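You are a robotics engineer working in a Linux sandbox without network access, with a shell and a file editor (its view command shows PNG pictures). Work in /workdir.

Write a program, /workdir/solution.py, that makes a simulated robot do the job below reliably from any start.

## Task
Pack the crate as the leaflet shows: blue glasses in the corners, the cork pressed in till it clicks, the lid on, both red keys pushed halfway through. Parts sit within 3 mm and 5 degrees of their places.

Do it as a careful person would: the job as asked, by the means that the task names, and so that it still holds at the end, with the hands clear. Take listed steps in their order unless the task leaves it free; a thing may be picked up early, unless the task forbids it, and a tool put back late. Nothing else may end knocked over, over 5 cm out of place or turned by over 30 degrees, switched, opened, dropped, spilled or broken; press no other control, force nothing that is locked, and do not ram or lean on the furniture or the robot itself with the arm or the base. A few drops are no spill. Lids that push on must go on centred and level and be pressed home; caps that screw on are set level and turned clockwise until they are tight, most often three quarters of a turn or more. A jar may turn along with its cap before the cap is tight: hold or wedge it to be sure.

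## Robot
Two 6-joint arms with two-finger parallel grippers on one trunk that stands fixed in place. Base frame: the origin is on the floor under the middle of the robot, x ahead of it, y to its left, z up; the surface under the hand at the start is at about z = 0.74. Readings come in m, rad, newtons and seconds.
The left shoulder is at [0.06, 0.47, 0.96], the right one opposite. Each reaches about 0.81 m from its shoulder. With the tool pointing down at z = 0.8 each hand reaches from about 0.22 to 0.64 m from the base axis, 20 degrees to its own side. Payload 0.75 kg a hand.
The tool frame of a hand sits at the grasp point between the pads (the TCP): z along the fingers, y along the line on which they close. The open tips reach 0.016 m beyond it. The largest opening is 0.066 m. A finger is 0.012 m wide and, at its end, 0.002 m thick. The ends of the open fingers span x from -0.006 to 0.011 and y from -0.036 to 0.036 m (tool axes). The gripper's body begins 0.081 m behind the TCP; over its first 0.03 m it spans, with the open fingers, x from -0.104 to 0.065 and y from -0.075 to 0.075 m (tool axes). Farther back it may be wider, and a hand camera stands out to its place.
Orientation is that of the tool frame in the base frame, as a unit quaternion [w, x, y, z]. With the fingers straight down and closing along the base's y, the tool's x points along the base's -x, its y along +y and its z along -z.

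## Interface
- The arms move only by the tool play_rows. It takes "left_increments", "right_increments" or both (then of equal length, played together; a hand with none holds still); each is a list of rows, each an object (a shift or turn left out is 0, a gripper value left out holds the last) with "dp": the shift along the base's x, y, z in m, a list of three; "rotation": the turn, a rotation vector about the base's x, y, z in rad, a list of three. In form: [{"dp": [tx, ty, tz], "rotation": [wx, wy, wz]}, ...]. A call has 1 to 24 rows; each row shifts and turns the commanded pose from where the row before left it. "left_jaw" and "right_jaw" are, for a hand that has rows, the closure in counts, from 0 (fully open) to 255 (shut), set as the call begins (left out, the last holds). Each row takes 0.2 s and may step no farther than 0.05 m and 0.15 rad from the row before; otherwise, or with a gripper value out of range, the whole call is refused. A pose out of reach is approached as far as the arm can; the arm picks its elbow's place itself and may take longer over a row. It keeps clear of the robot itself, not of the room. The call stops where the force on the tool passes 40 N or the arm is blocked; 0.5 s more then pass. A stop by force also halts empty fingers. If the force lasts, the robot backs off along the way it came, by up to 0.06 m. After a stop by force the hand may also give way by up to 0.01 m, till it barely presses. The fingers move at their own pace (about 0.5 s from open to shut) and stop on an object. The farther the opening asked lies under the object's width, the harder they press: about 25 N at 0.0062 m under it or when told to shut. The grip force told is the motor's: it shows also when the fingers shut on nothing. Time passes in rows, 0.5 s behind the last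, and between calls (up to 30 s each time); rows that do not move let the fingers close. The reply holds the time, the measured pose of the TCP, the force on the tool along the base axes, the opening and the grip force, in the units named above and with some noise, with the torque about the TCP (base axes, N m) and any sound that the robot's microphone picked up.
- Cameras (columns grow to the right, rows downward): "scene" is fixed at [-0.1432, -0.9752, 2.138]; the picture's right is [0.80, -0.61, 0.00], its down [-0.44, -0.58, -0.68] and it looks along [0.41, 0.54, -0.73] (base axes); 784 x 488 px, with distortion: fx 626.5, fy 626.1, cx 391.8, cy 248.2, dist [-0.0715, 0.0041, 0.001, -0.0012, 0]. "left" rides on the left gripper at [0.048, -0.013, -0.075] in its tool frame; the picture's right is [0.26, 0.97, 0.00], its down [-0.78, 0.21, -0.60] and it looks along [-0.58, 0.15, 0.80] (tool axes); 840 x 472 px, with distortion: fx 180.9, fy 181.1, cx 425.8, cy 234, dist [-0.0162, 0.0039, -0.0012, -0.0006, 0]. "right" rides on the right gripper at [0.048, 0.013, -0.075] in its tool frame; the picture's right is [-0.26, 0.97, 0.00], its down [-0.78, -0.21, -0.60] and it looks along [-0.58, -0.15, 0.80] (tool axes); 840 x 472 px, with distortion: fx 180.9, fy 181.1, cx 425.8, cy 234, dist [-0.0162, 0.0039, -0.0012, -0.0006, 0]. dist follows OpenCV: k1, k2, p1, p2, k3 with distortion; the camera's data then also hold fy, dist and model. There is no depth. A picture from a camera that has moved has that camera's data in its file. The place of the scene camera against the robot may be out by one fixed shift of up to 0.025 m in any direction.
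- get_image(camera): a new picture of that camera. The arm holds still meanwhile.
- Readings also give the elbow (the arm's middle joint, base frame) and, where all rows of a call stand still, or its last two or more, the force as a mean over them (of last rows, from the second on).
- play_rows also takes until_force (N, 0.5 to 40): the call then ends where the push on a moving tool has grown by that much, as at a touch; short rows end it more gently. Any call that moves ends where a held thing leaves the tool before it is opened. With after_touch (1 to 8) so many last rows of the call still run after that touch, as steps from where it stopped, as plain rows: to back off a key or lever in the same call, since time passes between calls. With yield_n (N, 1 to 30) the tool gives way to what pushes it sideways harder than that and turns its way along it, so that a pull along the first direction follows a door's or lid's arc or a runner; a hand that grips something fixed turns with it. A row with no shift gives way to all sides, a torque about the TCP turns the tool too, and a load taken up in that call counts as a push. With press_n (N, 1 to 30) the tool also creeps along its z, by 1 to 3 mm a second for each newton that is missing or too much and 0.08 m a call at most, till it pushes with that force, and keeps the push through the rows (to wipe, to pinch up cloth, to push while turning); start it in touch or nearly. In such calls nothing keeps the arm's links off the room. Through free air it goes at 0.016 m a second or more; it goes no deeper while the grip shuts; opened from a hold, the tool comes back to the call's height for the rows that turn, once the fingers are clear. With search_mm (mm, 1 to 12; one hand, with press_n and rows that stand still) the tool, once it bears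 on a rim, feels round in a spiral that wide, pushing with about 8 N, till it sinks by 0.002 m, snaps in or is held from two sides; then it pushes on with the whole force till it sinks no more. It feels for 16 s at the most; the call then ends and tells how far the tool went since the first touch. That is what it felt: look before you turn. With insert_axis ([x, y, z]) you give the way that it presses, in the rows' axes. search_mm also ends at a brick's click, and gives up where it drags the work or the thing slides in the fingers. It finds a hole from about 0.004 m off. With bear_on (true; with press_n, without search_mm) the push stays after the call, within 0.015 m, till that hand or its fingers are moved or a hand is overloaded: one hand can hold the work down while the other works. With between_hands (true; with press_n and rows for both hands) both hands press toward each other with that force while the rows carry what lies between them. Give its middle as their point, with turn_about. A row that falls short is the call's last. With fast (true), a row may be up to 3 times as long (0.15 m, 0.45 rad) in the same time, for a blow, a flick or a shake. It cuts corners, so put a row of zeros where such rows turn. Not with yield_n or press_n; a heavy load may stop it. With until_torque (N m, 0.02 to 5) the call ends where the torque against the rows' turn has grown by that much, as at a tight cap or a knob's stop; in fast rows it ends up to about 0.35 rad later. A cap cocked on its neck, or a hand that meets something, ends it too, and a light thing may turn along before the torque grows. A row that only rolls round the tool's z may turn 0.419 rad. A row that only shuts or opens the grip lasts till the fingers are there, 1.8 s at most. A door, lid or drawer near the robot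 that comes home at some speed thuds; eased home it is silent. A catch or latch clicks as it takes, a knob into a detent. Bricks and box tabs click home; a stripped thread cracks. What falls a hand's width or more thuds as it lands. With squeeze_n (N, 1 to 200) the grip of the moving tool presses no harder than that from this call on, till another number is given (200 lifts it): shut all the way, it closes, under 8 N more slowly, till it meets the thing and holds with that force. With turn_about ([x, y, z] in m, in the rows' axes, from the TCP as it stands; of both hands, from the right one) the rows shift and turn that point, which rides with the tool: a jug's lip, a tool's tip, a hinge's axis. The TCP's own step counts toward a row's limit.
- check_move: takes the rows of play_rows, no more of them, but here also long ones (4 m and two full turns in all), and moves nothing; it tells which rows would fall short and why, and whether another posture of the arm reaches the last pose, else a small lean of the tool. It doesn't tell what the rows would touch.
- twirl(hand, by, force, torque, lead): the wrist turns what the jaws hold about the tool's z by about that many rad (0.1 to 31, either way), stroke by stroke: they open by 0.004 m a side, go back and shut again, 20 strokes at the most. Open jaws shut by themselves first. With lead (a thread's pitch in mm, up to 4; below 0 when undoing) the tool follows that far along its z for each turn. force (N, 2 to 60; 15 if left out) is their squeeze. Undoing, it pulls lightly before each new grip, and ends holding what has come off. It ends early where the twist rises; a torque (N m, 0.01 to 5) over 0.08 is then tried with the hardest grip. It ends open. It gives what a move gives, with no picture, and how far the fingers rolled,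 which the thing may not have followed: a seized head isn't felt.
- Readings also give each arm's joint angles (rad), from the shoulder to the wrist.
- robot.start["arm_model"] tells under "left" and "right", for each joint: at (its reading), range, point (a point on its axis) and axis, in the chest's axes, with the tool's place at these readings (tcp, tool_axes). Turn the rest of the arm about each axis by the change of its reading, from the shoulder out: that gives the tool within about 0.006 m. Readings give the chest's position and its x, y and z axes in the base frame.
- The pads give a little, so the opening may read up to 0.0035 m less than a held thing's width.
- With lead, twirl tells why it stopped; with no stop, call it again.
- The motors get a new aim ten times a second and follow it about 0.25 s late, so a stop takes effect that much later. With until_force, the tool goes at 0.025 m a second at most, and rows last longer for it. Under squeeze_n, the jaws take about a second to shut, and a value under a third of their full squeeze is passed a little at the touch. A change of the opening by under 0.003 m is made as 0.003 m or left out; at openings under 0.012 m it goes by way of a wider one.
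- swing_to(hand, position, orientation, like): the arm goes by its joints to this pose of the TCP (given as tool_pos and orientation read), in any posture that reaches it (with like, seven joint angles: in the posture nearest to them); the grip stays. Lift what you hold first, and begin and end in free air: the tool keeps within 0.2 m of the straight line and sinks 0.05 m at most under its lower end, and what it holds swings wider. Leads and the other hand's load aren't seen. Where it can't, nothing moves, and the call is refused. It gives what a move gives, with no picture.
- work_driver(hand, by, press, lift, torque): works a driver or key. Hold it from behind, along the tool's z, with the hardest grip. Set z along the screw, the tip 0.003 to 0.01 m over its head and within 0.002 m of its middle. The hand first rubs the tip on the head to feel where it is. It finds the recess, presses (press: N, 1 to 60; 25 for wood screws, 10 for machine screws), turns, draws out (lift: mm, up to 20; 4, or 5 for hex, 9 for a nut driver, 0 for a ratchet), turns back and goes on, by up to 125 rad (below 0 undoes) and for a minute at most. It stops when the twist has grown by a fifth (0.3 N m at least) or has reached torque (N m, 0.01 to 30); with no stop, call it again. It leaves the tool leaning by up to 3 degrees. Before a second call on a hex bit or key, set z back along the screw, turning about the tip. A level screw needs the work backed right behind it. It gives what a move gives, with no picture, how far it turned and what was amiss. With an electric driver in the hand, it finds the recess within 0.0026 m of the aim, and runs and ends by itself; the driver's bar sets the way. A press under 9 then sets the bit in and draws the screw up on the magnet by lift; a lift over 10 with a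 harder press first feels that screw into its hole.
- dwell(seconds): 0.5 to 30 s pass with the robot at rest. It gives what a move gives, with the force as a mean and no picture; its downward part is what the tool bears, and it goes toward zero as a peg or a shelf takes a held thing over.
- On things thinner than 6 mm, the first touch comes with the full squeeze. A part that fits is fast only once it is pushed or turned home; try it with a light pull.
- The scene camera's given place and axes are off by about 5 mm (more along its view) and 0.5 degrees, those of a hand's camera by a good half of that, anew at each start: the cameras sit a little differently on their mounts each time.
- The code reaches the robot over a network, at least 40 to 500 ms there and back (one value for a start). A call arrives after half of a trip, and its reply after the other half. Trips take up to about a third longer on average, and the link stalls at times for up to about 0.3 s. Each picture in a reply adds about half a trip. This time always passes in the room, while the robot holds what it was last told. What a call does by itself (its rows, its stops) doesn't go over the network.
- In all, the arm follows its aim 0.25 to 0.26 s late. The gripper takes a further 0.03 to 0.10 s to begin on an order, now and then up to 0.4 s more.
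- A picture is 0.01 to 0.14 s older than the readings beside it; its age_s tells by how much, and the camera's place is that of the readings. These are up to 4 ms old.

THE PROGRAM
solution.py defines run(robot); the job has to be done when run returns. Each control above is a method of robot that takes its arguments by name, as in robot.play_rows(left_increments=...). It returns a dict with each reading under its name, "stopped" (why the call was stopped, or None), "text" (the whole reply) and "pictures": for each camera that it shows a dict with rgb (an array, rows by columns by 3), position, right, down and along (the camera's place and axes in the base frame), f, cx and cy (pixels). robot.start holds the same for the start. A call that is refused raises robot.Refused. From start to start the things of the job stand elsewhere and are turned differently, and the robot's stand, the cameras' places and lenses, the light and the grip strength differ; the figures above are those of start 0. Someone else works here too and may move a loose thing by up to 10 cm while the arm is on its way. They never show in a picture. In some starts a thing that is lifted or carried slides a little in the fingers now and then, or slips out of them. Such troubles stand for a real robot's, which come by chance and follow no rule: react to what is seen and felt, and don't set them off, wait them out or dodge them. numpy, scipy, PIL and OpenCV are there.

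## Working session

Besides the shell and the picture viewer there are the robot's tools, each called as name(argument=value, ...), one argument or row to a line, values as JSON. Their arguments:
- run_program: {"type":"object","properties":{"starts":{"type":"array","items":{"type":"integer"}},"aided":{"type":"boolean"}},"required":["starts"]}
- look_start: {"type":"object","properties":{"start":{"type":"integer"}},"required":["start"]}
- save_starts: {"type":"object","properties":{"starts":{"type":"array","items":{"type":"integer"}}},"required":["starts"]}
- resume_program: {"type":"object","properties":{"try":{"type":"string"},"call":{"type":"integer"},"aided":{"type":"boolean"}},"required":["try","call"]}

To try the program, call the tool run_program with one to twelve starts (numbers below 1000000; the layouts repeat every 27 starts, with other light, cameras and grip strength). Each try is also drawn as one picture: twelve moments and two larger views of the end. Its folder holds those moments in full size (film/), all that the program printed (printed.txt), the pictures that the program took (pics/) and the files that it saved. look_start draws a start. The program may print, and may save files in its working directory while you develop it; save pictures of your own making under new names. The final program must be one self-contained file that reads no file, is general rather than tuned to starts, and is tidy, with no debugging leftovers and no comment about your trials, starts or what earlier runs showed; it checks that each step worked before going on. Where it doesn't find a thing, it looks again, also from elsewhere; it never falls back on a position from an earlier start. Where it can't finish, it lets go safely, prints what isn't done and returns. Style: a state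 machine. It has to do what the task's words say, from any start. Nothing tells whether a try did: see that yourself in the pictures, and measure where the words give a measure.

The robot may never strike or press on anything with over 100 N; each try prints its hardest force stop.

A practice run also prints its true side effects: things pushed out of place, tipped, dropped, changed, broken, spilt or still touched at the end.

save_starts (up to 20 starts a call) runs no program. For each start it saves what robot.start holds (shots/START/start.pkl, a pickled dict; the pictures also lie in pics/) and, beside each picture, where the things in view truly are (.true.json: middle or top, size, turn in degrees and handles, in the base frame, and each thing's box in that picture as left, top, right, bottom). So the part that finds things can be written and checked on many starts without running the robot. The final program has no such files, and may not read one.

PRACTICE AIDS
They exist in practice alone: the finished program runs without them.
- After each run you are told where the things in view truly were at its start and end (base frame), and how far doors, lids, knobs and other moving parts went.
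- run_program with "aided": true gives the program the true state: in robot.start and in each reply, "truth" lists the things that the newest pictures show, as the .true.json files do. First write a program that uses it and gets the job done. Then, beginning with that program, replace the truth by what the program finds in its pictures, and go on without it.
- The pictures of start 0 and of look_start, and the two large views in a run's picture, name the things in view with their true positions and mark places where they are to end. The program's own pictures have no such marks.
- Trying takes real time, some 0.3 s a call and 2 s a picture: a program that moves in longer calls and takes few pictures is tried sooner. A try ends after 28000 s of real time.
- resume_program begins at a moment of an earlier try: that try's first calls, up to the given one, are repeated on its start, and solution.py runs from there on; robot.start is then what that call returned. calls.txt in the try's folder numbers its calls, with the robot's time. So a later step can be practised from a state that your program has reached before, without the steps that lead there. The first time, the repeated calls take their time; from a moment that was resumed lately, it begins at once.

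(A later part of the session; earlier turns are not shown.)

View /workdir/runs/021_start161/film.png

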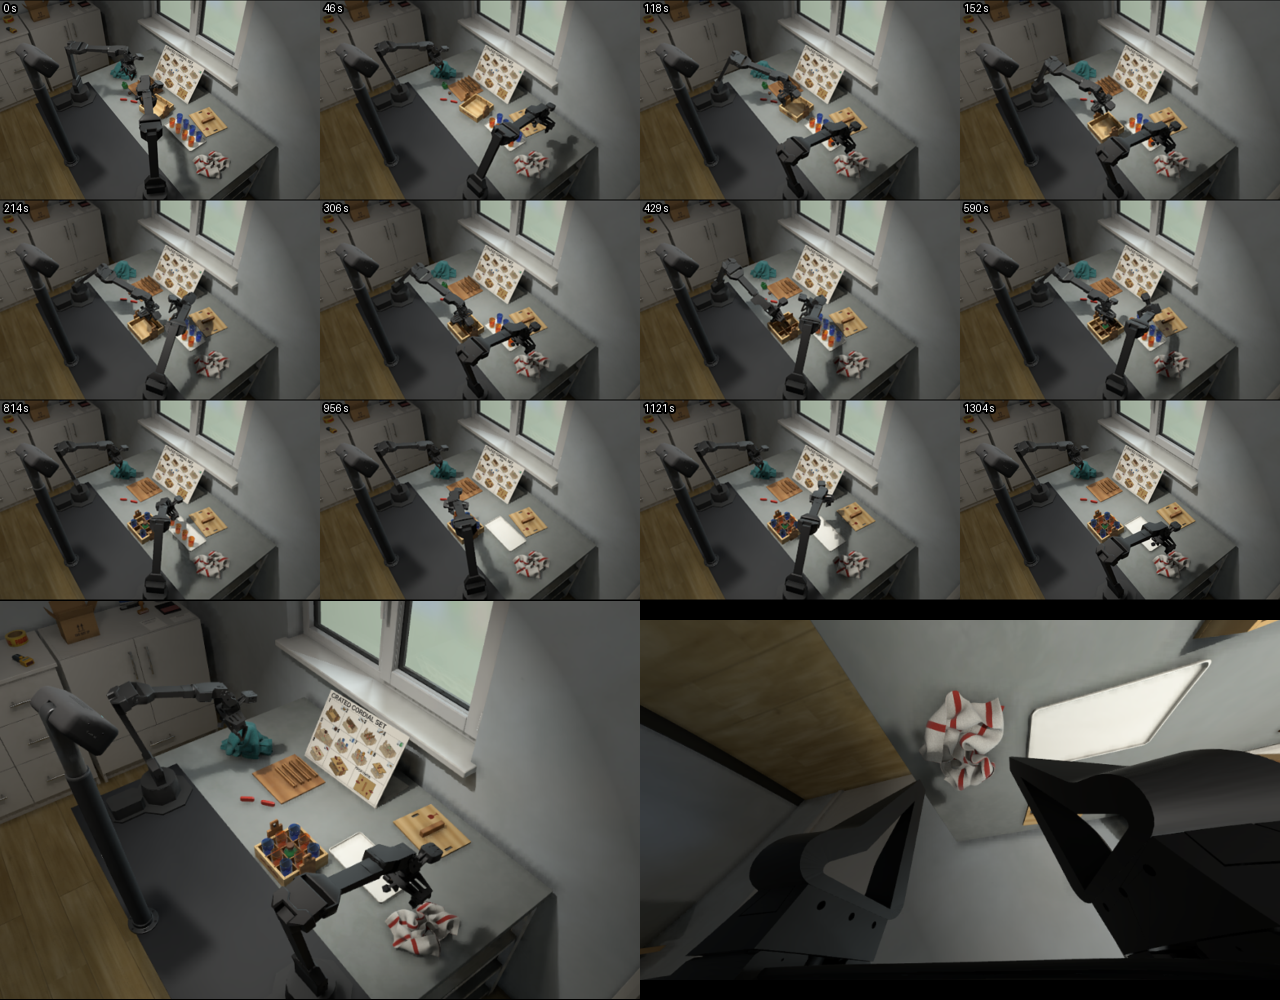

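```bash
cd /workdir && grep -n "lid" runs/021_start161/log.txt | cut -c1-200 | head -20; cat src/h_plan.py
```

```text
16:  39  17   91 found lid 0.71 0.92 [709.6 -197.7 755.9] 0
270: 517 124  987 take lid right 3.8 [709.6 -197.7 755.9] lean 40 stretch 0.581 to [314.9 3.2 821.0]
271: 522 125 1007   track lid 0.75 tint 0.99 148 [0.4 1.7 2.1] [0.3 0.1 0.2]
272: 524 126 1010   track lid 0.37 tint 0.77 363 [-0.8 0.0 0.1] [-0.1 -0.4 0.3]
273: 524 126 1010 trouble: the lid is not where it was
274: 532 128 1026   track lid 0.34 tint 0.66 383 [17.6 11.1 -0.2] [-0.6 -1.4 2.6]
275: 532 128 1026 found lid 0.78 0.99 [792.7 -191.8 757.7] 0
276: 532 128 1026 trouble: the lid is out of reach
281: 552 136 1070 trouble: the lid is out of reach
286: 573 144 1116 trouble: the lid is out of reach
291: 593 152 1160 trouble: the lid is out of reach
296: 613 160 1205 trouble: the lid is out of reach
301: 634 168 1251 trouble: the lid is out of reach
306: 655 176 1298   track lid 0.78 tint 0.99 446 [-0.2 -0.5 -0.2] [0.3 0.0 0.2]
307: 655 176 1298 trouble: the lid is out of reach
308: 656 176 1304 not done: the lid is not in its place
# ---------------------------------------------------------------- grasps and plans

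CRUISE = TABLE + 0.13
Grasp = namedtuple("Grasp", "pose held width opening cost edgewise", defaults=[False])
Place = namedtuple("Place", "kind pose entry")
Plan = namedtuple("Plan", "cost arm thing grasp goal place")


def grasps_at(points, headings, leans, width, opening, cost=0.0, twist=0.0, base=np.eye(4)):
    """Tool poses in a thing's axes, and its pose in the tool's once the fingers have shut and turned it by `twist`.

    Lengths are in millimetres and angles in degrees.
    """
    def tool(point, heading, lean):
        axes = pointing(heading * DEG, lean * DEG)
        return base @ frame(np.array(point) * MM - axes @ PAD, axes)

    return [Grasp(tool(point, heading + twist, lean), inverse(tool(point, heading, lean)), width * MM, opening * MM, cost + ((lean - 5) / 25) ** 2)
            for point, heading, lean in product(points, headings, leans)]


def grasps_of(thing):
    """The ways to hold a thing for its place, deep in the fingers if there is room."""
    kind, all_round = thing.kind, range(0, 360, 15)
    if kind is Kinds.key:
        return grasps_at([(0, -17, 0), (0, 17, 0)], (90, -90), range(-20, 50, 10), 12, 30) if thing.pose[2, 2] > 0.7 else []
    if kind is Kinds.crate:
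        return grasps_at([(-85.5, 0, 44), (85.5, 0, 44)], (90, -90), range(0, 45, 5), 9, 28)
    if kind is Kinds.rack:
        return grasps_at([(x, 0, 17) for x in RACK_SLOTS], (90, -90), range(0, 35, 10), 16, 28)
    if kind is Kinds.lid:
        return [grasp for twist, along in product(range(-36, 37, 12), (-10, 0, 10))
                for grasp in grasps_at([(along, 0, 23)], (0, 180), range(0, 54, 4), 18, 40 + abs(twist) / 2, (twist / 15) ** 2 + abs(along) / 4, twist)]
    if kind in (Kinds.flask, Kinds.corked):
        return grasps_at([(0, 0, 52.5)], all_round, range(0, 25, 10), 24.8, 44)
    if kind is Kinds.cork:
        return grasps_at([(0, 0, 15)], all_round, range(0, 25, 10), 24.8, 42)
    if kind.shape is GLASS:
        return [grasp for height, opening, cost in ((50, 56, 0), (58, 56, 3), (58, 49, 5))
                for grasp in grasps_at([(0, 0, height)], all_round, range(0, 45, 10), 40.5, opening, cost)]
    return [grasp for height, cost in ((25, 0), (30, 2)) for grasp in grasps_at([(0, 0, height)], (90, -90), range(-20, 45, 10), 3, 20, cost)]


def rough_grasps_of(thing):
    """The ways to hold a thing from above however it lies; they serve to move it somewhere handier, or to turn it over."""
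    kind, tilt, leans = thing.kind, np.arctan2(-thing.pose[2, 0], thing.pose[2, 2]), range(-45, 55, 5)
    if kind is Kinds.key:
        upright = thing.pose[2, 2] > 0.7
        base = np.eye(4) if upright else frame(rotation=about_y(-np.pi / 2))
        grasps = grasps_at([(0, 0, 2)], (0, 180), leans, 54, 66, 0.5, base=base)
        for twist in range(-45, 46, 15):
            grasps += grasps_at([(0, 0, 0)], (90, -90), range(0, 55, 5), 12 if upright else 16, 32 + abs(twist) / 3, (twist / 25) ** 2, twist, base)
        return grasps
    if not is_tipped(thing.pose) or kind is Kinds.lid:
        return grasps_at([(0, 0, 15)], range(0, 360, 15), range(0, 45, 10), 24.8, 42) if kind is Kinds.cork else grasps_of(thing)
    if kind.period:
        base = frame(kind.shape.middle, about_y(-np.pi / 2))
        return [grasp._replace(edgewise=True) for along, lean in product((-44, 44), range(0, 45, 10))
                for grasp in grasps_at([(0, along, 2 + 5 * np.sin(lean * DEG))], (90, -90), [lean], 42, 56, lean / 8, base=base)]
    girths = ([(24, 38, 0.3), (36, 39, 0), (48, 40, 0.3), (58, 41, 1)] if kind.shape is GLASS
              else [(12, 24.8, 0)] if kind is Kinds.cork else [(24, 46.6, 0), (52, 24.8, 2)])
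    twists = range(0, 180, 30) if is_inverted(thing.pose) else [0]
    return [grasp for (height, width, cost), (spare, tight), twist in product(girths, ((15, 0), (7, 2)), twists)
            for grasp in grasps_at([(0, 0, 0)], (0, 180), leans, width, width + spare, cost + tight, twist, frame(height * MM * EZ, about_y(-tilt)))]


def places_in_crate():
    """What goes where, in the leaflet's order. `entry` leads from a place to where the part comes free."""
    def place(kind, x, y, z, entry, yaw=0.0):
        return Place(kind, flat(x * MM, y * MM, z * MM, yaw), np.array(entry) * MM)

    over_walls = (0, 0, WALL_TOP - FLOOR)
    return [*(place(Kinds.slots_up, a * PITCH / 2, 0, FLOOR, over_walls) for a in (1, -1)),
            *(place(Kinds.slots_down, 0, a * PITCH / 2, FLOOR, over_walls, np.pi / 2) for a in (-1, 1)),
            place(Kinds.flask, 0, 0, FLOOR, over_walls),
            place(Kinds.cork, 0, 0, FLOOR + CORK_SEAT, (0, 0, 8)),
            *(place(Kinds.blue, a * PITCH, b * PITCH, FLOOR, over_walls) for b, a in product((1, -1), repeat=2)),
            *(place(Kinds.orange, a * PITCH, b * PITCH, FLOOR, over_walls) for a, b in ((0, 1), (1, 0), (0, -1), (-1, 0))),
            place(Kinds.lid, 0, 0, POST_SHOULDER, (0, 0, POST_TOP - POST_SHOULDER)),
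            *(place(Kinds.key, 0, a * TENON, LID_TOP + 8, (0, -a * 35, 0)) for a in (-1, 1))]


def alike(kind, pose):
    """The poses in which a thing fills the same place."""
    return [pose @ flat(0, 0, 0, yaw) for yaw in np.arange(0, 2 * np.pi - 1e-6, kind.period or 15 * DEG)]


def clearance(tool, opening, things, level=TABLE, most=8 * MM):
    """The room round a hand. Its body must keep farther off than its fingers."""
    for shape, spare in ((fingers(round(opening / MM)), 0), (HAND_BODY, 6 * MM)):
        most = min(most, foot(shape, tool) - level - 2 * spare + 2 * MM)
        for thing in things:
            if most > 0:
                most = gap(shape, tool, thing.shape, thing.pose, most + spare) - spare
    return most


def upward(tool):
    """The way up that keeps a thing midway between the fingers."""
    return unit(EZ - tool[2, 1] * tool[:3, 1])


def hand_at(pose, opening):
    return [Part(fingers(round(opening / MM)), pose), Part(HAND_BODY, pose)]


def release_opening(grasp, place):
    """How far the fingers open to let go; in the crate there is little room."""
    return max(grasp.width + 7 * MM, 14 * MM) if place else grasp.opening


class Planner:
    """Picks the arm and the grasp by which a thing gets to one of several poses with the most ease and room."""

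    def __init__(self, arms, world):
        self.arms, self.world = arms, world
        self.shunned = []  # arms and tool poses with which a grasp has failed

    def station(self, arm, tool, opening, offsets, things, level=TABLE):
        """The cost of being at a pose and at some offsets from it."""
        poses = [shifted(tool, offset) for offset in ((0, 0, 0), *offsets)]
        strain = max(arm.strain(pose) for pose in poses)
        room = min(clearance(pose, opening, things, level) for pose in poses) if np.isfinite(strain) else 0
        return strain + (8 * MM / room - 1) if room > 1.2 * MM else np.inf

    def pick(self, arm, thing, grasp):
        """The cost of getting the fingers round a thing. As a last resort they may roll a toppled neighbour aside."""
        tool = thing.pose @ grasp.pose
        if gap(HAND_BODY, tool, thing.shape, thing.pose, 4 * MM) < 4 * MM:
            return np.inf
        others, turned = self.world.apart_from(thing), tool @ grasp.held
        jostles = size(difference(turned, thing.pose)[3:]) > DEG and any(
            gap(thing.shape, turned, other.shape, other.pose, 2 * MM) < 2 * MM for other in others if other is not thing.parent)
        firm = [other for other in others if other.kind.period or not is_tipped(other.pose)]
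        holder = hand_at(thing.parent.pose, thing.parent.opening) if thing.parent in self.arms else []
        level, above = min(foot(thing.shape, thing.pose), TABLE), [0.03 * upward(tool)]
        cost = self.station(arm, tool, grasp.opening, above, others + holder, level)
        if np.isinf(cost) and firm != others and clearance(shifted(tool, 9 * MM * EZ), grasp.opening, others, level) > 0:
            cost = 10 + self.station(arm, tool, grasp.opening, above, firm + holder, level)
        return cost + 4 * jostles

    def plan(self, thing, goals, grasps, place=None):
        """The best plan, or None. `goals` are pairs of a pose and its own cost. A held thing is taken over only with the grasps given."""
        options = [(0, 0, arm, thing.grasp._replace(held=thing.local)) for arm in self.arms if thing.parent is arm]
        for arm, grasp in product([arm for arm in self.arms if not self.world.load(arm)], grasps):
            tool = thing.pose @ grasp.pose
            cost = grasp.cost + sum(2 for other, pose in self.shunned if other is arm and size(difference(pose, tool)[3:]) < 25 * DEG)
            options.append((cost + arm.strain(tool), cost, arm, grasp))
        others = [other for other in self.world.apart_from(thing) if other.parent is not thing]
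        entry = self.world.one(Kinds.crate).pose[:3, :3] @ place.entry if place else np.zeros(3)
        way_in = [entry + 0.025 * EZ, entry] + [entry / 3, entry * 2 / 3] * bool(size(entry) > 2 * entry[2])
        best, known, poses = Plan(np.inf, *[None] * 5), {}, np.reshape([goal for goal, _ in goals], (-1, 4, 4))
        for bound, cost, arm, grasp in sorted(options, key=lambda option: option[0]):
            if bound >= best.cost:
                break
            ends, opening = poses @ inverse(grasp.held), release_opening(grasp, place)
            sound = np.flatnonzero((ends[:, 2, 2] < -0.4) & (abs(ends[:, 2, 1]) < np.where(poses[:, 2, 3] > CRUISE, 0.8, 0.3)))
            if len(sound) and thing.parent is not arm:
                cost += self.pick(arm, thing, grasp)
            for end, (goal, extra) in ((ends[k], goals[k]) for k in sound):
                if cost + extra < best.cost:
                    key = (arm, opening, (end.round(3) + 0.0).tobytes())
                    if key not in known:
                        known[key] = self.station(arm, end, opening, way_in, others)
                    if cost + extra + known[key] < best.cost:
                        best = Plan(cost + extra + known[key], arm, thing, grasp, goal, place)
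        return best if best.arm else None


# ---------------------------------------------------------------- getting about


class Pilot:
    """Moves the hands over the things on the table, and takes pictures."""

    def __init__(self, arms, world):
        self.arms, self.world = arms, world

    def parts(self, arm, pose):
        """The hand and its load as shapes, with the tool at a pose."""
        load = self.world.load(arm)
        return hand_at(pose, arm.opening) + ([Part(load.shape, pose @ load.local)] if load else [])

    def lowest(self, arm, pose):
        """The lowest point of the hand and its load, which may hang a little askew."""
        load = self.world.load(arm)
        heights = [foot(*part) for part in self.parts(arm, pose)]
        return min(*heights, heights[-1] - 0.1 * load.shape.radius if load else np.inf)

    def room(self, arm, pose, most):
        """The distance from a hand and its load to the other hand and the leaflet."""
        other = arm.other
        around = self.parts(other, other.pose) + [(thing.shape, thing.pose) for thing in self.world.all(Kinds.leaflet)]
        return min(gap(*part, *obstacle, most) for part in self.parts(arm, pose) for obstacle in around)

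    def raised(self, arm, pose, reach=0.596):
        """A pose lifted clear of everything on the table, and drawn in where that takes it out of reach."""
        pose = shifted(pose, max(CRUISE - self.lowest(arm, pose), 0) * EZ)
        outward = unit((apply(pose, -WRIST * EZ) - arm.shoulder) * (1, 1, 0))
        return shifted(pose, -1.1 * max(arm.stretch(pose) - reach, 0) * outward)

    def rise(self, arm):
        """Lifts a hand straight up, or by the shoulder alone where the wrist cannot follow."""
        pose = self.raised(arm, arm.pose)
        lift = pose[2, 3] - arm.pose[2, 3]
        if lift > 8 * MM:
            arm.follow(arm.straight(pose, 0.02) or arm.sweep(arm.joints, arm.joints - np.eye(6)[1] * lift / 0.35))

    def route(self, arm, goal):
        """The readings on a way over to above the goal, and the room that it leaves."""
        start, goal, routes = arm.pose, self.raised(arm, goal), []
        for via in ([], [start], [goal], [start, goal]):
            stops = [arm.solve(pose, 0.605) for pose in [self.raised(arm, pose, 0.48) for pose in via] + [goal]]
            if any(joints is None for joints in stops):
                continue
            path = [joints for a, b in zip([arm.joints] + stops, stops) for joints in arm.sweep(a, b)]
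            lifted = [arm.solve(self.raised(arm, arm.pose_at(joints), 0.6), 0.605) for joints in path]
            path = [old if new is None or size(new - old) > 0.5 else new for old, new in zip(path, lifted)]
            routes.append((min(self.room(arm, arm.pose_at(joints), 25 * MM) for joints in path), path))
            if routes[-1][0] >= min(self.room(arm, start, 25 * MM), self.room(arm, goal, 25 * MM)) - 1 * MM:
                break
        return max(routes, key=lambda route: route[0], default=(0, None))

    def travel(self, arm, goal, insist=True):
        """Goes up, and over to above the goal; the other hand makes way if need be."""
        self.rise(arm)
        if arm.calls > 25:
            arm.swing(arm.joints)
        room, path = self.route(arm, goal)
        if room < 10 * MM and insist:
            self.park(arm.other, False)
            room, path = self.route(arm, goal)
        if room <= 0:
            raise Trouble(f"there is no free way for the {arm.hand} hand")
        arm.follow(path)

    def home(self, arm):
        """The pose in which a hand waits; a load stays about level."""
        lean = min(np.arccos(-arm.pose[2, 2]), 40 * DEG) if self.world.load(arm) else 10 * DEG
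        return frame((0.39 + 0.1 * np.sin(lean - 10 * DEG), 0.45 * arm.side, 0.98), pointing(0, lean))

    def park(self, arm, insist=True):
        if size(difference(self.home(arm), arm.pose)[:3]) > 0.03:
            self.travel(arm, self.home(arm), insist)

    def viewpoint(self, arm, target, distance, turned=0.0, roll=0.0, aside=0.0):
        """A pose from which the camera sees a point, as steeply and from as near that distance as may be."""
        best = None
        for lean, factor, extra in product(np.arange(10, 55, 5) * DEG, (1, 1.13, 1.27, 1.42, 1.6), (0, -0.3, 0.3)):
            axes = pointing(arm.heading(target) + turned + extra, lean, roll)
            pose = frame(target - axes @ (arm.mount[:3, 3] + factor * distance * unit(np.array([-0.1, np.tan(aside), 1]))), axes)
            cost = lean / (15 * DEG) + 6 * (factor - 1) + 2 * abs(extra) + 0.5 * arm.strain(pose)
            if cost < (best[0] if best else np.inf) and self.lowest(arm, pose) > CRUISE and self.room(arm, pose, 0.03) >= 0.03:
                best = cost, pose

    def post(self, arm, thing, tools):
        """Takes an idle hand to where it best sees what the other one holds at the first of some poses."""
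        worker, view = arm.other, copy(arm.view)
        busy = [part for tool in tools for part in self.parts(worker, tool)]
        pose = tools[0] @ thing.local
        target = apply(pose, thing.shape.middle)
        hiding = busy[:2] + [(other.shape, other.pose) for other in self.world.things if size(other.middle - target) < 0.15 and other is not thing]
        view.screens = [(fingers(round(arm.opening / MM)), inverse(arm.mount))]
        own = unit(target - apply(tools[0], worker.mount[:3, 3]))

        def worth(tool):
            strain, back = arm.strain(tool), inverse(tool @ arm.mount)
            if strain > 3 or (abs(view.project(apply(back, target)) - view.centre + (0, 100)) > (330, 110)).any():
                return 0
            count = Trace(view, thing.shape, back @ pose, [(shape, back @ at) for shape, at in hiding], 4.0).count
            return count * (1.1 - (own @ unit(target - inverse(back)[:3, 3])) ** 2) / (1 + 0.1 * strain)

        options = [(1.4 * worth(arm.pose), arm.pose)]
        for bearing, distance, aside, lean in product(np.arange(-150, 151, 20) * DEG, (0.17, 0.21, 0.25, 0.29), (-1, 0, 1), (15 * DEG, 40 * DEG)):
            bearing += arm.heading(target)
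            axes = pointing(bearing + aside * 50 * DEG, lean)
            tool = self.raised(arm, frame(target - distance * about_z(bearing)[:, 0] - axes @ arm.mount[:3, 3], axes))
            options.append((worth(tool), tool))
        for value, tool in sorted(options, key=lambda option: -option[0]):
            if value > 0 and min(gap(*part, *obstacle, 0.035) for part in self.parts(arm, tool) for obstacle in busy) >= 0.035:
                if tool is options[0][1]:
                    return True
                room, path = self.route(arm, tool)
                if room >= 20 * MM:
                    arm.follow(path)
                    return True
        return False

    def look(self, arm):
        view, other = arm.look(), arm.other
        view.screens += [(shape, inverse(view.pose) @ pose) for shape, pose in self.parts(other, other.pose)[:2]]
        return view

    def look_at(self, arm, target, distance, *angles):
        """A list of one view of a point, or of none if no pose gives one."""
        self.park(arm.other)
        pose = self.viewpoint(arm, np.array(target), distance, *angles)
        if pose is None:
            return []
        self.travel(arm, pose)
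        return [self.look(arm)]
```

```bash
cd /workdir && cat src/d_models.py src/e_arm.py; cat dev/rp.py
```

```text
# ---------------------------------------------------------------- the things, in millimetres

FLOOR, WALL_TOP, POST_SHOULDER, LID_TOP, POST_TOP = 7.5, 51.0, 81.0, 89.0, 115.7
PITCH, TENON, CORK_SEAT = 55.0, 94.5, 49.2
BOARD, RAIL_TOP, RACK_SLOTS, TRAY_FLOOR = 8.0, 22.7, -11.6 + 34 * np.arange(4), 4.0


def crate_shape():
    """Origin under its middle; the posts stand on its y axis."""
    wall, chamfer, hole = WALL_TOP, POST_TOP - 4.2, 106.3
    solids = [box((-90, 90), (-90, 90), (0, FLOOR))]
    edges = stack(rectangle(90, 90, 0), rectangle(90, 90, wall)) + stack(rectangle(81, 81, FLOOR), rectangle(81, 81, wall))
    for a, b in product((-1, 1), repeat=2):
        for at in (b * PITCH / 2 - 1.9, b * PITCH / 2 + 1.9):
            edges += [((81 * a, at, 10), (81 * a, at, 46)), ((at, 81 * a, 10), (at, 81 * a, 46))]
        near, far = (30 * a, 90 * b), (30 * a, 99 * b)
        edges += loop([(*far, 0), (*far, POST_SHOULDER), (*near, POST_SHOULDER), (*near, wall)])[:3]
        for y in (90 * b, 99 * b):
            edges += [((15 * a, y, POST_SHOULDER), (30 * a, y, POST_SHOULDER)), ((15 * a, y, POST_SHOULDER), (15 * a, y, chamfer))]
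    for b in (-1, 1):
        post, top = (90 * b, 99 * b), rectangle(13, 2.5, POST_TOP, (0, TENON * b))
        solids += [box((-90, 90), (81 * b, 90 * b), (0, wall)), box((81 * b, 90 * b), (-90, 90), (0, wall)),
                   box((-30, 30), post, (0, POST_SHOULDER)), box((-15, 15), post, (0, LID_TOP)),
                   box((-15, -6.4), post, (0, chamfer)), box((6.4, 15), post, (0, chamfer)),
                   [*box((-15, 15), post, (hole, chamfer)), *top]]
        edges += loop(top) + [((-30, 99 * b, 0), (30, 99 * b, 0))]
        for y in post:
            edges += loop([(-6.4, y, LID_TOP), (6.4, y, LID_TOP), (6.4, y, hole), (-6.4, y, hole)]) + [((-15, y, chamfer), (15, y, chamfer))]
    return Shape(solids, edges)


def divider_shape(slots_up):
    """Origin under its middle; it runs along its y axis."""
    half = [(23.8, 42), (25.7, 35), (25.7, 20.5), (29.3, 20.5), (29.3, 35), (31.2, 42), (81.5, 42), (84, 35), (84, 7), (81.5, 0)]
    profile = [(y, z if slots_up else 42 - z) for y, z in half + [(-y, z) for y, z in half[::-1]]]
    faces = [[(x, y, z) for y, z in profile] for x in (-1.5, 1.5)]
    return Shape([faces[0] + faces[1]], loop(faces[0]) + loop(faces[1]))


def rack_shape():
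    """Origin under the middle of its board; the rails run along its y axis."""
    solids, edges = [box((-103.5, 103.5), (-109, 109), (0, BOARD))], stack(rectangle(103.5, 109, 0), rectangle(103.5, 109, BOARD))
    for x, b in product(RACK_SLOTS, (-1, 1)):
        solids.append(box((x + 2.4 * b, x + 8 * b), (-70, 70), (BOARD, RAIL_TOP)))
        edges += loop(rectangle(2.8, 70, RAIL_TOP, (x + 5.2 * b, 0))) + [((x + 8 * b, -70, BOARD), (x + 8 * b, 70, BOARD))]
    return Shape(solids, edges)


def lid_shape():
    """Origin under its middle; the slots lie on its y axis."""
    edges = stack(rectangle(90.2, 112.2, 0), rectangle(90.2, 112.2, 7.8)) + stack(rectangle(49.8, 8.8, 8), rectangle(49.6, 8.6, 33.6))
    for b in (-1, 1):
        edges += loop(rectangle(15.8, 5.2, 7.8, (0, TENON * b)))
    return Shape([box((-90, 90), (-112, 112), (0, 7.8)), box((-49.6, 49.6), (-8.6, 8.6), (0, 33.6))], edges)


def key_shape():
    """Origin at its middle; it runs along its y axis."""
    loops = [[(a * x, y, b * z) for a, b in ((1, 1), (-1, 1), (-1, -1), (1, -1))]
             for x, y, z in ((4, -27, 6), (6, -20, 8), (6, 20, 8), (4, 27, 6))]
    return Shape([np.concatenate(loops)], stack(*loops))


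def leaflet_shape():
    """Origin at the middle of its foot; it leans back along its x axis."""
    sheet = [(height * np.sin(0.5), y, 1 + height * np.cos(0.5)) for y, height in ((-210, 0), (210, 0), (210, 297), (-210, 297))]
    return Shape([sheet + [(145, y, z) for y in (-210, 210) for z in (0, 260)]], loop(sheet))


def joined(parts):
    """One shape of several, each with a pose."""
    return Shape([apply(pose, corners) / MM for shape, pose in parts for corners in shape.corners],
                 np.concatenate([apply(pose, shape.edges) / MM for shape, pose in parts]))


CRATE, RACK, LID, KEY, LEAFLET = crate_shape(), rack_shape(), lid_shape(), key_shape(), leaflet_shape()
STAND = Shape([box((80, 183), (-620, 620), (0, 96))])  # the front of the block that carries the arms
TRAY = Shape([box((70 * a, 73 * a), (-140, 140), (0, 12)) for a in (-1, 1)] + [box((-73, 73), (137 * a, 140 * a), (0, 12)) for a in (-1, 1)]
             + [box((-73, 73), (-140, 140), (0, TRAY_FLOOR))])
SLOTS_UP, SLOTS_DOWN = divider_shape(True), divider_shape(False)
FLASK = Round([[(23.3, 0), (23.3, 34.5), (12.4, 46)], [(12.4, 46), (12.4, 57.2)]], [(23.3, 0), (23.3, 34.5), (12.4, 57.2), (9.4, 57.2)])
CORKED = Round([[(23.3, 0), (23.3, 34.5), (12.4, 46)], [(12.4, 46), (12.4, 69.2)]], [(23.3, 0), (23.3, 34.5), (12.4, 57.2), (12.4, 69.2)])
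CORK_RUNS = [(8, 0), (8.8, 8)], [(12.4, 8), (12.4, 20)]
CORK, CORK_PLUG, CORK_HEAD = Round(CORK_RUNS, [(8, 0), (12.4, 8), (12.4, 20)]), Round(CORK_RUNS[:1], []), Round(CORK_RUNS[1:], [])
GLASS = Round([[(18, 0), (21.2, 70)]], [(21.2, 70), (18.9, 70), (15, 7.8), (18, 0)], opaque=False)

FINGER_POINTS = np.array([
    (10.8, -0.3, 14.8), (-1.1, -0.4, 15.1), (-23.7, 5.7, -48.4), (8.5, 1.8, 14.7), (19.3, 24.2, -38.4), (2.3, 1.5, -2.5),
    (-16.6, 6.6, -56.0), (10.4, 5.6, -43.8), (15.0, 7.1, -56.0), (18.8, 7.8, -59.0), (18.8, 7.8, -70.4), (19.2, 25.9, -59.1),
    (19.0, 26.1, -70.4), (-18.1, 7.1, -60.0), (-18.1, 7.0, -70.5), (12.0, 7.6, -62.3), (0.2, 7.4, -62.3), (-11.4, 7.2, -62.3)])
KNUCKLE = np.array([(24 + 6.5 * np.cos(a), y, -52.5 + 7 * np.sin(a)) for a in np.arange(10) * np.pi / 5 for y in (7, 26.5)])
BLADE = np.array([*box((-1.5, 11), (0, 2), (15.5,)), (21.5, 5, -38), (21.5, 25, -38), (-26, 6, -50), *box((-32,), (9, 26), (-52,)),
                  *box((-22, 21), (8, 26), (-72,))])
PAD = np.array([5, 0, 12]) * MM
HAND_BODY = Shape([box((-24, 18), (-76, 76), (-98, -70)), box((-42, 31), (-25, 25), (-145, -90)), box((18, 66), (-24, 24), (-94, -71)),
                   [*box((-112, -42), (-23, 23), (-140,)), (-112, 23, -100), (-112, -23, -100), *box((-100, -58), (-23, 23), (-94,))],
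                   box((-36, 36), (-36, 36), (-225, -145))])


def both_fingers(points, opening):
    """The points of the finger on the +y side, and their mirror image, at an opening in metres."""
    points = np.asarray(points, float) + (0, opening / MM / 2, 0)
    return [points, points * (1, -1, 1)]


def finger_marks(points=FINGER_POINTS):
    """The fingers' edges and screw holes that their own camera sees."""
    edges = [points[[a, b]] for a, b in ((0, 1), (1, 2), (3, 4), (5, 6), (5, 7), (6, 8), (9, 10), (11, 12), (13, 14))]
    return edges + [edge for centre in points[15:] for edge in loop(centre + circle(1.15, 0, 6)[:, [0, 2, 1]])]


@lru_cache(maxsize=None)
def fingers(millimetres):
    """Both fingers at an opening, as solids."""
    return Shape(both_fingers(BLADE, millimetres * MM) + both_fingers(KNUCKLE, millimetres * MM))


def marked_fingers(opening, points=FINGER_POINTS):
    """Both fingers at an opening, with the marks by which the camera's mounting is measured."""
    solids = both_fingers(KNUCKLE * (0.95, 1, 1), opening) + both_fingers(box((-17, 19), (8.6, 25), (-70, -60)), opening)
    return Shape(solids, np.concatenate(both_fingers(finger_marks(points), opening)))
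# ---------------------------------------------------------------- arms

SHOULDER = np.array([0.06, 0.47, 0.96])
UPPER_ARM, ELBOW_OFFSET, FOREARM, WRIST = 0.30594, 0.1974, 0.3, 0.1997
JOINT_LOW = np.array([-3.0, -1.7, 0.3, -2.6, 0.15, -3.0])
JOINT_HIGH = np.array([3.0, 1.205, 3.0, 2.6, 2.1, 3.0])
TURNABOUT = np.array([1, 1, 3, 2, 2, 2]) * MM
STIFFNESS = np.array([240, 240, 200, 140, 140, 100])
FULL_OPENING = 0.066
FLICK = np.array([0, 0, 0, 0, 0, 0.017])  # more than the dead band of the robot's own solver, which then solves anew


def about_z(angle):
    c, s = np.cos(angle), np.sin(angle)
    return np.array([[c, -s, 0], [s, c, 0], [0, 0, 1]])


def about_y(angle):
    c, s = np.cos(angle), np.sin(angle)
    return np.array([[c, 0, s], [0, 1, 0], [-s, 0, c]])


def pointing(heading, lean=0.0, roll=0.0):
    """Tool axes: fingers down, leaning towards the heading, then rolled about themselves."""
    return about_z(heading) @ about_y(np.pi - lean) @ about_z(roll)


class Arm:
    """One arm. It takes and gives true poses; the motors' readings and soft joints stay inside."""

    def __init__(self, robot, hand):
        self.robot, self.hand = robot, hand
        self.side = 1 if hand == "left" else -1
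        self.shoulder = SHOULDER * (1, self.side, 1)
        self.signs = np.array([-1, 1, 1, -1, 1, -1]) if hand == "left" else np.ones(6)
        self.errors = np.zeros(9)
        axes = np.array([[0.256 * self.side, 0.96666, 0], [-0.7759, 0.20527 * self.side, -0.5965], [-0.5765, 0.1531 * self.side, 0.8026]])
        self.mount = frame((0.048, -0.013 * self.side, -0.075), turn(turn_of(axes.T)))
        self.learnt = np.zeros((2, 6))
        self.slack = np.zeros(6)
        self.aim = self.view = self.other = None
        self.calls = 0  # since the robot's aim was last known exactly; it drifts a little with each
        self.heard, self.gentle = "", False
        self._read(robot.start)

    # -- kinematics

    def _forward(self, joints):
        waist = about_z(joints[0])
        forearm = waist @ about_y(joints[1] + joints[2])
        axes = forearm @ about_z(joints[3]) @ about_y(joints[4]) @ about_z(joints[5])
        upper = waist @ about_y(joints[1] + ELBOW_OFFSET)[:, 2]
        return frame(self.shoulder + UPPER_ARM * upper + FOREARM * forearm[:, 2] + WRIST * axes[:, 2], axes)

    def _jacobian(self, joints, point=(0, 0, 0)):
        here = self._forward(joints) @ frame(point)
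        return np.array([difference(self._forward(joints + step) @ frame(point), here) for step in np.eye(6) * 1e-5]).T / 1e-5

    def pose_at(self, joints, errors=None):
        """The tool's true pose at these readings; `errors` are joint offsets and the stand's shift."""
        errors = self.errors if errors is None else errors
        return shifted(self._forward(joints + errors[:6]), errors[6:])

    @property
    def pose(self):
        return self.pose_at(self.joints)

    def stretch(self, pose):
        """Distance from the shoulder to the wrist."""
        return size(pose[:3, 3] - WRIST * pose[:3, 2] - self.shoulder - self.errors[6:])

    def solve(self, pose, reach=0.603):
        """The readings at which the tool truly has this pose, or None."""
        wrist = pose[:3, 3] - WRIST * pose[:3, 2] - self.shoulder - self.errors[6:]
        span = size(wrist)
        if not 0.12 < span < reach:
            return None
        waist, slope = np.arctan2(wrist[1], wrist[0]), np.arccos(wrist[2] / span)
        upper = slope - np.arccos((UPPER_ARM**2 + span**2 - FOREARM**2) / (2 * UPPER_ARM * span)) - ELBOW_OFFSET
        fore = slope + np.arccos((FOREARM**2 + span**2 - UPPER_ARM**2) / (2 * FOREARM * span))
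        rest = (about_z(waist) @ about_y(fore)).T @ pose[:3, :3]
        angles = np.arctan2(rest[1, 2], rest[0, 2]), np.arccos(np.clip(rest[2, 2], -1, 1)), np.arctan2(rest[2, 1], -rest[2, 0])
        joints = np.array([waist, upper, fore - upper, *angles]) - self.errors[:6]
        return joints if (joints > JOINT_LOW).all() and (joints < JOINT_HIGH).all() else None

    def strain(self, pose):
        """How awkward a pose is: 0 for an easy one, infinite for one out of reach."""
        joints, stretch = self.solve(pose, 0.6), self.stretch(pose)
        if joints is None or stretch < 0.27 or joints[4] < 0.25 or abs(joints[3]) > 2.4 or abs(joints[5]) > 2.8:
            return np.inf
        excess = [(stretch - 0.56) / 0.025, (0.38 - stretch) / 0.05, (0.9 - joints[4]) / 0.4, (abs(joints[5]) - 1.6) / 1.0]
        return (np.clip(excess, 0, None) ** 2).sum()

    def heading(self, point):
        return np.arctan2(point[1] - self.shoulder[1], point[0] - self.shoulder[0])

    # -- soft joints

    def _read(self, reply):
        joints = np.delete(reply[self.hand + "_joint angles"], 2) * self.signs
        miss = reply[self.hand + "_tool_pos"] - self._forward(joints)[:3, 3]
        self.joints = joints + np.linalg.pinv(self._jacobian(joints)[:3], 0.05) @ miss
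        self.opening = reply[self.hand + "_grip_width"]
        self.force = np.array(reply[self.hand + "_force"])
        self.heard += str(reply.get("heard") or "")
        self.reply = reply

    def _call(self, control, **arguments):
        """Uses a control of the robot. Its reply tells of both arms."""
        reply = control(**arguments)
        self._read(reply)
        self.other._read(reply)

    def _lag(self, joints, slack):
        """How far the aim must lead each joint; `slack` is -1 or 1 for a joint that moves that way."""
        forearm = FOREARM * np.sin(joints[1] + joints[2])
        wrist = UPPER_ARM * np.sin(joints[1] + ELBOW_OFFSET) + forearm
        back = np.array([-2.7, -3.6 - 85 * wrist, -6.6 - 25 * forearm, -2.5, -5, -3]) * MM + self.learnt[0]
        ahead = np.array([2.9, 8 - 25 * wrist, 1, 2.3, 1, 3.2]) * MM + self.learnt[1]
        return (back + ahead) / 2 + slack * (ahead - back) / 2

    def _send(self, aims, **options):
        """Plays the aims as rows, split where one would be too long."""
        rows = []
        for aim in aims:
            step = difference(self._forward(aim), self._forward(self.aim))
            count = int(max(size(step[:3]) / 0.049, size(step[3:]) / 0.147)) + 1
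            rows += [{"dp": (step[:3] / count).tolist(), "rotation": (step[3:] / count).tolist()}] * count
            self.aim = aim
        for first in range(0, len(rows), 24):
            self._call(self.robot.play_rows, **{self.hand + "_increments": rows[first:first + 24]}, **options)
            self.calls += 1
            if self.reply["stopped"]:
                self.slack = np.zeros(6)
                self.aim = self.joints + self._lag(self.joints, self.slack)
                raise Trouble(f"the {self.hand} arm was stopped: {self.reply['stopped']}")

    def follow(self, path, free=True):
        """Goes along a list of readings, leading each joint by its lag."""
        before, aims, travel = self.joints, [], np.zeros(6)
        extra = self.aim - before - self._lag(before, self.slack)
        for joints in path:
            step = joints - before
            travel = np.where(step * travel < 0, 0, travel) + step
            slack = (self.slack + step / TURNABOUT).clip(-1, 1)
            if not aims and abs(slack - self.slack)[1] > 0.7:
                aims += [before + self._lag(before, 0.85 * slack) + extra] * 2
            extra = extra * np.exp(-abs(step) / 0.04)
            self.slack, before = slack, joints
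            aims.append(joints + self._lag(joints, slack) + extra)
        self._send(aims + aims[-1:])
        self.short = size(difference(self.pose_at(path[-1]), self.pose)[:3])
        if self.short > 0.025:
            self.swing(self.joints)
            raise Trouble(f"the {self.hand} arm fell short")
        if free and abs(travel[1]) > 0.05:
            self.learnt[int(travel[1] > 0), 1] += 0.4 * np.clip(path[-1][1] - self.joints[1], -0.02, 0.02)

    def straight(self, pose, pace):
        """Readings every `pace` on the straight way to a pose, or None."""
        here = self.pose
        step = difference(pose, here)
        count = int(max(size(step[:3]) / pace, size(step[3:]) / (5 * pace))) + 1
        path = [self.solve(stepped(here, step * (k + 1) / count), 0.6055) for k in range(count)]
        return None if any(joints is None for joints in path) else path

    def line(self, pose, pace=0.015, free=True):
        path = self.straight(pose, pace)
        if not path:
            raise Trouble(f"the {self.hand} arm cannot go straight there")
        self.follow(path, free)

    def sweep(self, start, goal):
        """Readings on the way between two sets of them, eased at both ends."""
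        step = difference(self.pose_at(goal), self.pose_at(start))
        count = int(max(size(step[:3]) / 0.028, size(step[3:]) / 0.1, size(goal - start) / 0.13)) + 2
        share = np.arange(1, count + 1) / count
        return list(start + np.outer(share - np.sin(2 * np.pi * share) / 14, goal - start))

    def creep(self, pose, point, across=0.9 * MM, lever=0.03):
        """Comes down onto a pose in small steps, unless held up, while the wrist takes out the sideways miss at a point of the tool."""
        scale, owed = np.array([1, 1, 0.1]), 0
        for _ in range(12):
            here = self.pose @ frame(point)
            miss = difference(pose @ frame(point), here)
            if miss[2] > -1.2 * MM and size(miss[:2]) + lever * abs(miss[5]) < across or owed > 8 * MM:
                break
            slopes = self._jacobian(self.joints + self.errors[:6], point)
            onward = np.r_[miss[:2] * (size(miss[:2]) > 3 * MM), np.clip(miss[2] + 0.8 * MM, -2.5 * MM, 0), 0, 0, 0]
            step = np.linalg.solve(slopes.T @ slopes + 0.02**2 * np.eye(6), slopes.T @ onward)
            wrist, wanted = slopes[[0, 1, 5], 3:] * scale[:, None], (miss - onward)[[0, 1, 5]] * scale
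            step[3:] += 0.6 * np.linalg.solve(wrist.T @ wrist + 0.03**2 * np.eye(3), wrist.T @ wanted).clip(-0.02, 0.02)
            aim = self.aim + step
            self._send([aim - FLICK, aim, aim])
            owed = max(owed + apply(self.pose, point)[2] - here[2, 3] - onward[2], 0)
            across += 0.05 * MM

    def press(self, force, point):
        """Bears straight down at a point of the tool for a moment."""
        rest = self.aim
        give = -force * self._jacobian(self.joints + self.errors[:6], point)[2] / STIFFNESS
        self._send([rest + give * share for share in (*np.arange(1, 9) / 8, 1, 1, 1, 0.6, 0.3, 0, 0)])

    def swing(self, joints):
        """Lets the robot swing the arm through free air, which also makes its aim known."""
        aim = joints + self._lag(joints, 0)
        pose, like = self._forward(aim), np.insert(aim * self.signs, 2, 0)
        quaternion = np.roll(Rotation.from_matrix(pose[:3, :3]).as_quat(), 1)
        self._call(self.robot.swing_to, hand=self.hand, position=pose[:3, 3].tolist(), orientation=quaternion.tolist(), like=like.tolist())
        self.aim, self.slack, self.calls = aim, np.zeros(6), 0

    def jaws(self, opening, gently=False):
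        options = {self.hand + "_jaw": int(np.clip(round(255 * (1 - opening / FULL_OPENING)), 0, 255))}
        if gently != self.gentle:
            options["squeeze_n"], self.gentle = 10 if gently else 200, gently
        self._send([self.aim] * (8 if gently else 4), **options)

    def grips(self, width):
        return max(width - 4.5 * MM, 0.6 * MM) < self.opening < width + 3.5 * MM and self.reply[self.hand + "_finger_force"] > 3

    # -- camera

    def look(self):
        self.view = self.place_view(View(self.robot.get_image(camera=self.hand)["pictures"][self.hand]), self.joints, self.opening)
        return self.view

    def place_view(self, view, joints, opening):
        """Gives a view its camera's pose, as far as the arm's errors are known by now."""
        view.arm, view.joints, view.opening = self, joints, opening
        view.pose = self.pose_at(joints) @ self.mount
        view.screens = [(fingers(round(opening / MM)), inverse(self.mount))]
        return view
"""replay: job,robot=resume('013_start5',283,'check')"""
from lib import *
import lib; lib.note=lambda *w:print(*w) if os.environ.get('V') else 0
from pics import picpath
_src=open('/workdir/dev/x3.py').read(); exec(_src[_src.index('def _save'):_src.index('def run(')],globals())
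class Replay:
    class Refused(Exception): pass
    def __init__(s,d,n):
        s.d=d; s.L=readspy(d); s.first=int(open(d+'/log.txt').read(4)) if 0 else 0; s.n=n; s.truth=None
        s.off=len(open(d+'/calls.txt').read().strip().split('\n'))-(len(s.L)-1)
        s.start={**s.L[0][2],'pictures':{h:s.pic(f'{d}/pics/000_{h}') for h in HANDS if os.path.exists(f'{d}/pics/000_{h}.png')}}
    def pic(s,p):
        d=json.load(open(p+'.json')); d['rgb']=cv2.imread(p+'.png')[:,:,::-1].copy(); return d
    def __getattr__(s,name):
        if name.startswith('_'): raise AttributeError(name)
        def call(**k):
            s.n+=1; i=s.n-s.off
            if i>=len(s.L): raise StopIteration('end of record')
            nm,kk,r=s.L[i]
            if nm!=name: raise StopIteration(f'diverged at {s.n}: {name} vs {nm}')
            if name=='get_image':
                s.pics=sum(x[0]=='get_image' for x in s.L[:i+1]); r={**r,'pictures':{k['camera']:s.pic(picpath(s.d,s.pics)[:-4])}}; s.truth=r.get('truth')
            return r
        return call
def resume(run,n,state):
    d='/workdir/runs/'+run; robot=Replay(d,n); job,st=_load(f'{d}/ck/{n}_{state}.pkl',robot); globals()['note']=(lambda *w:print(robot.n,*w)) if os.environ.get('V') else (lambda *w:0); return job,robot
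def cks(run,state): return sorted(int(os.path.basename(p).split('_')[0]) for p in glob.glob(f'/workdir/runs/{run}/ck/*_{state}.pkl'))
_resume=resume; _look=Arm.look
def _legacy(self):
    if not hasattr(self,'told_mount'): return _look(self)
    view = View(self.robot.get_image(camera=self.hand)["pictures"][self.hand])
    crept = difference(view.pose @ inverse(self.told_mount), self._forward(self.joints))
    self.joints = self.joints + np.linalg.pinv(self._jacobian(self.joints), 0.01) @ crept
    self.view = self.place_view(view, self.joints, self.opening)
    return view
Arm.look=_legacy
def resume(run,n,state):
    job,robot=_resume(run,n,state); job.arms[0].other,job.arms[1].other=job.arms[::-1]; return job,robot
Scout.effort=0
```

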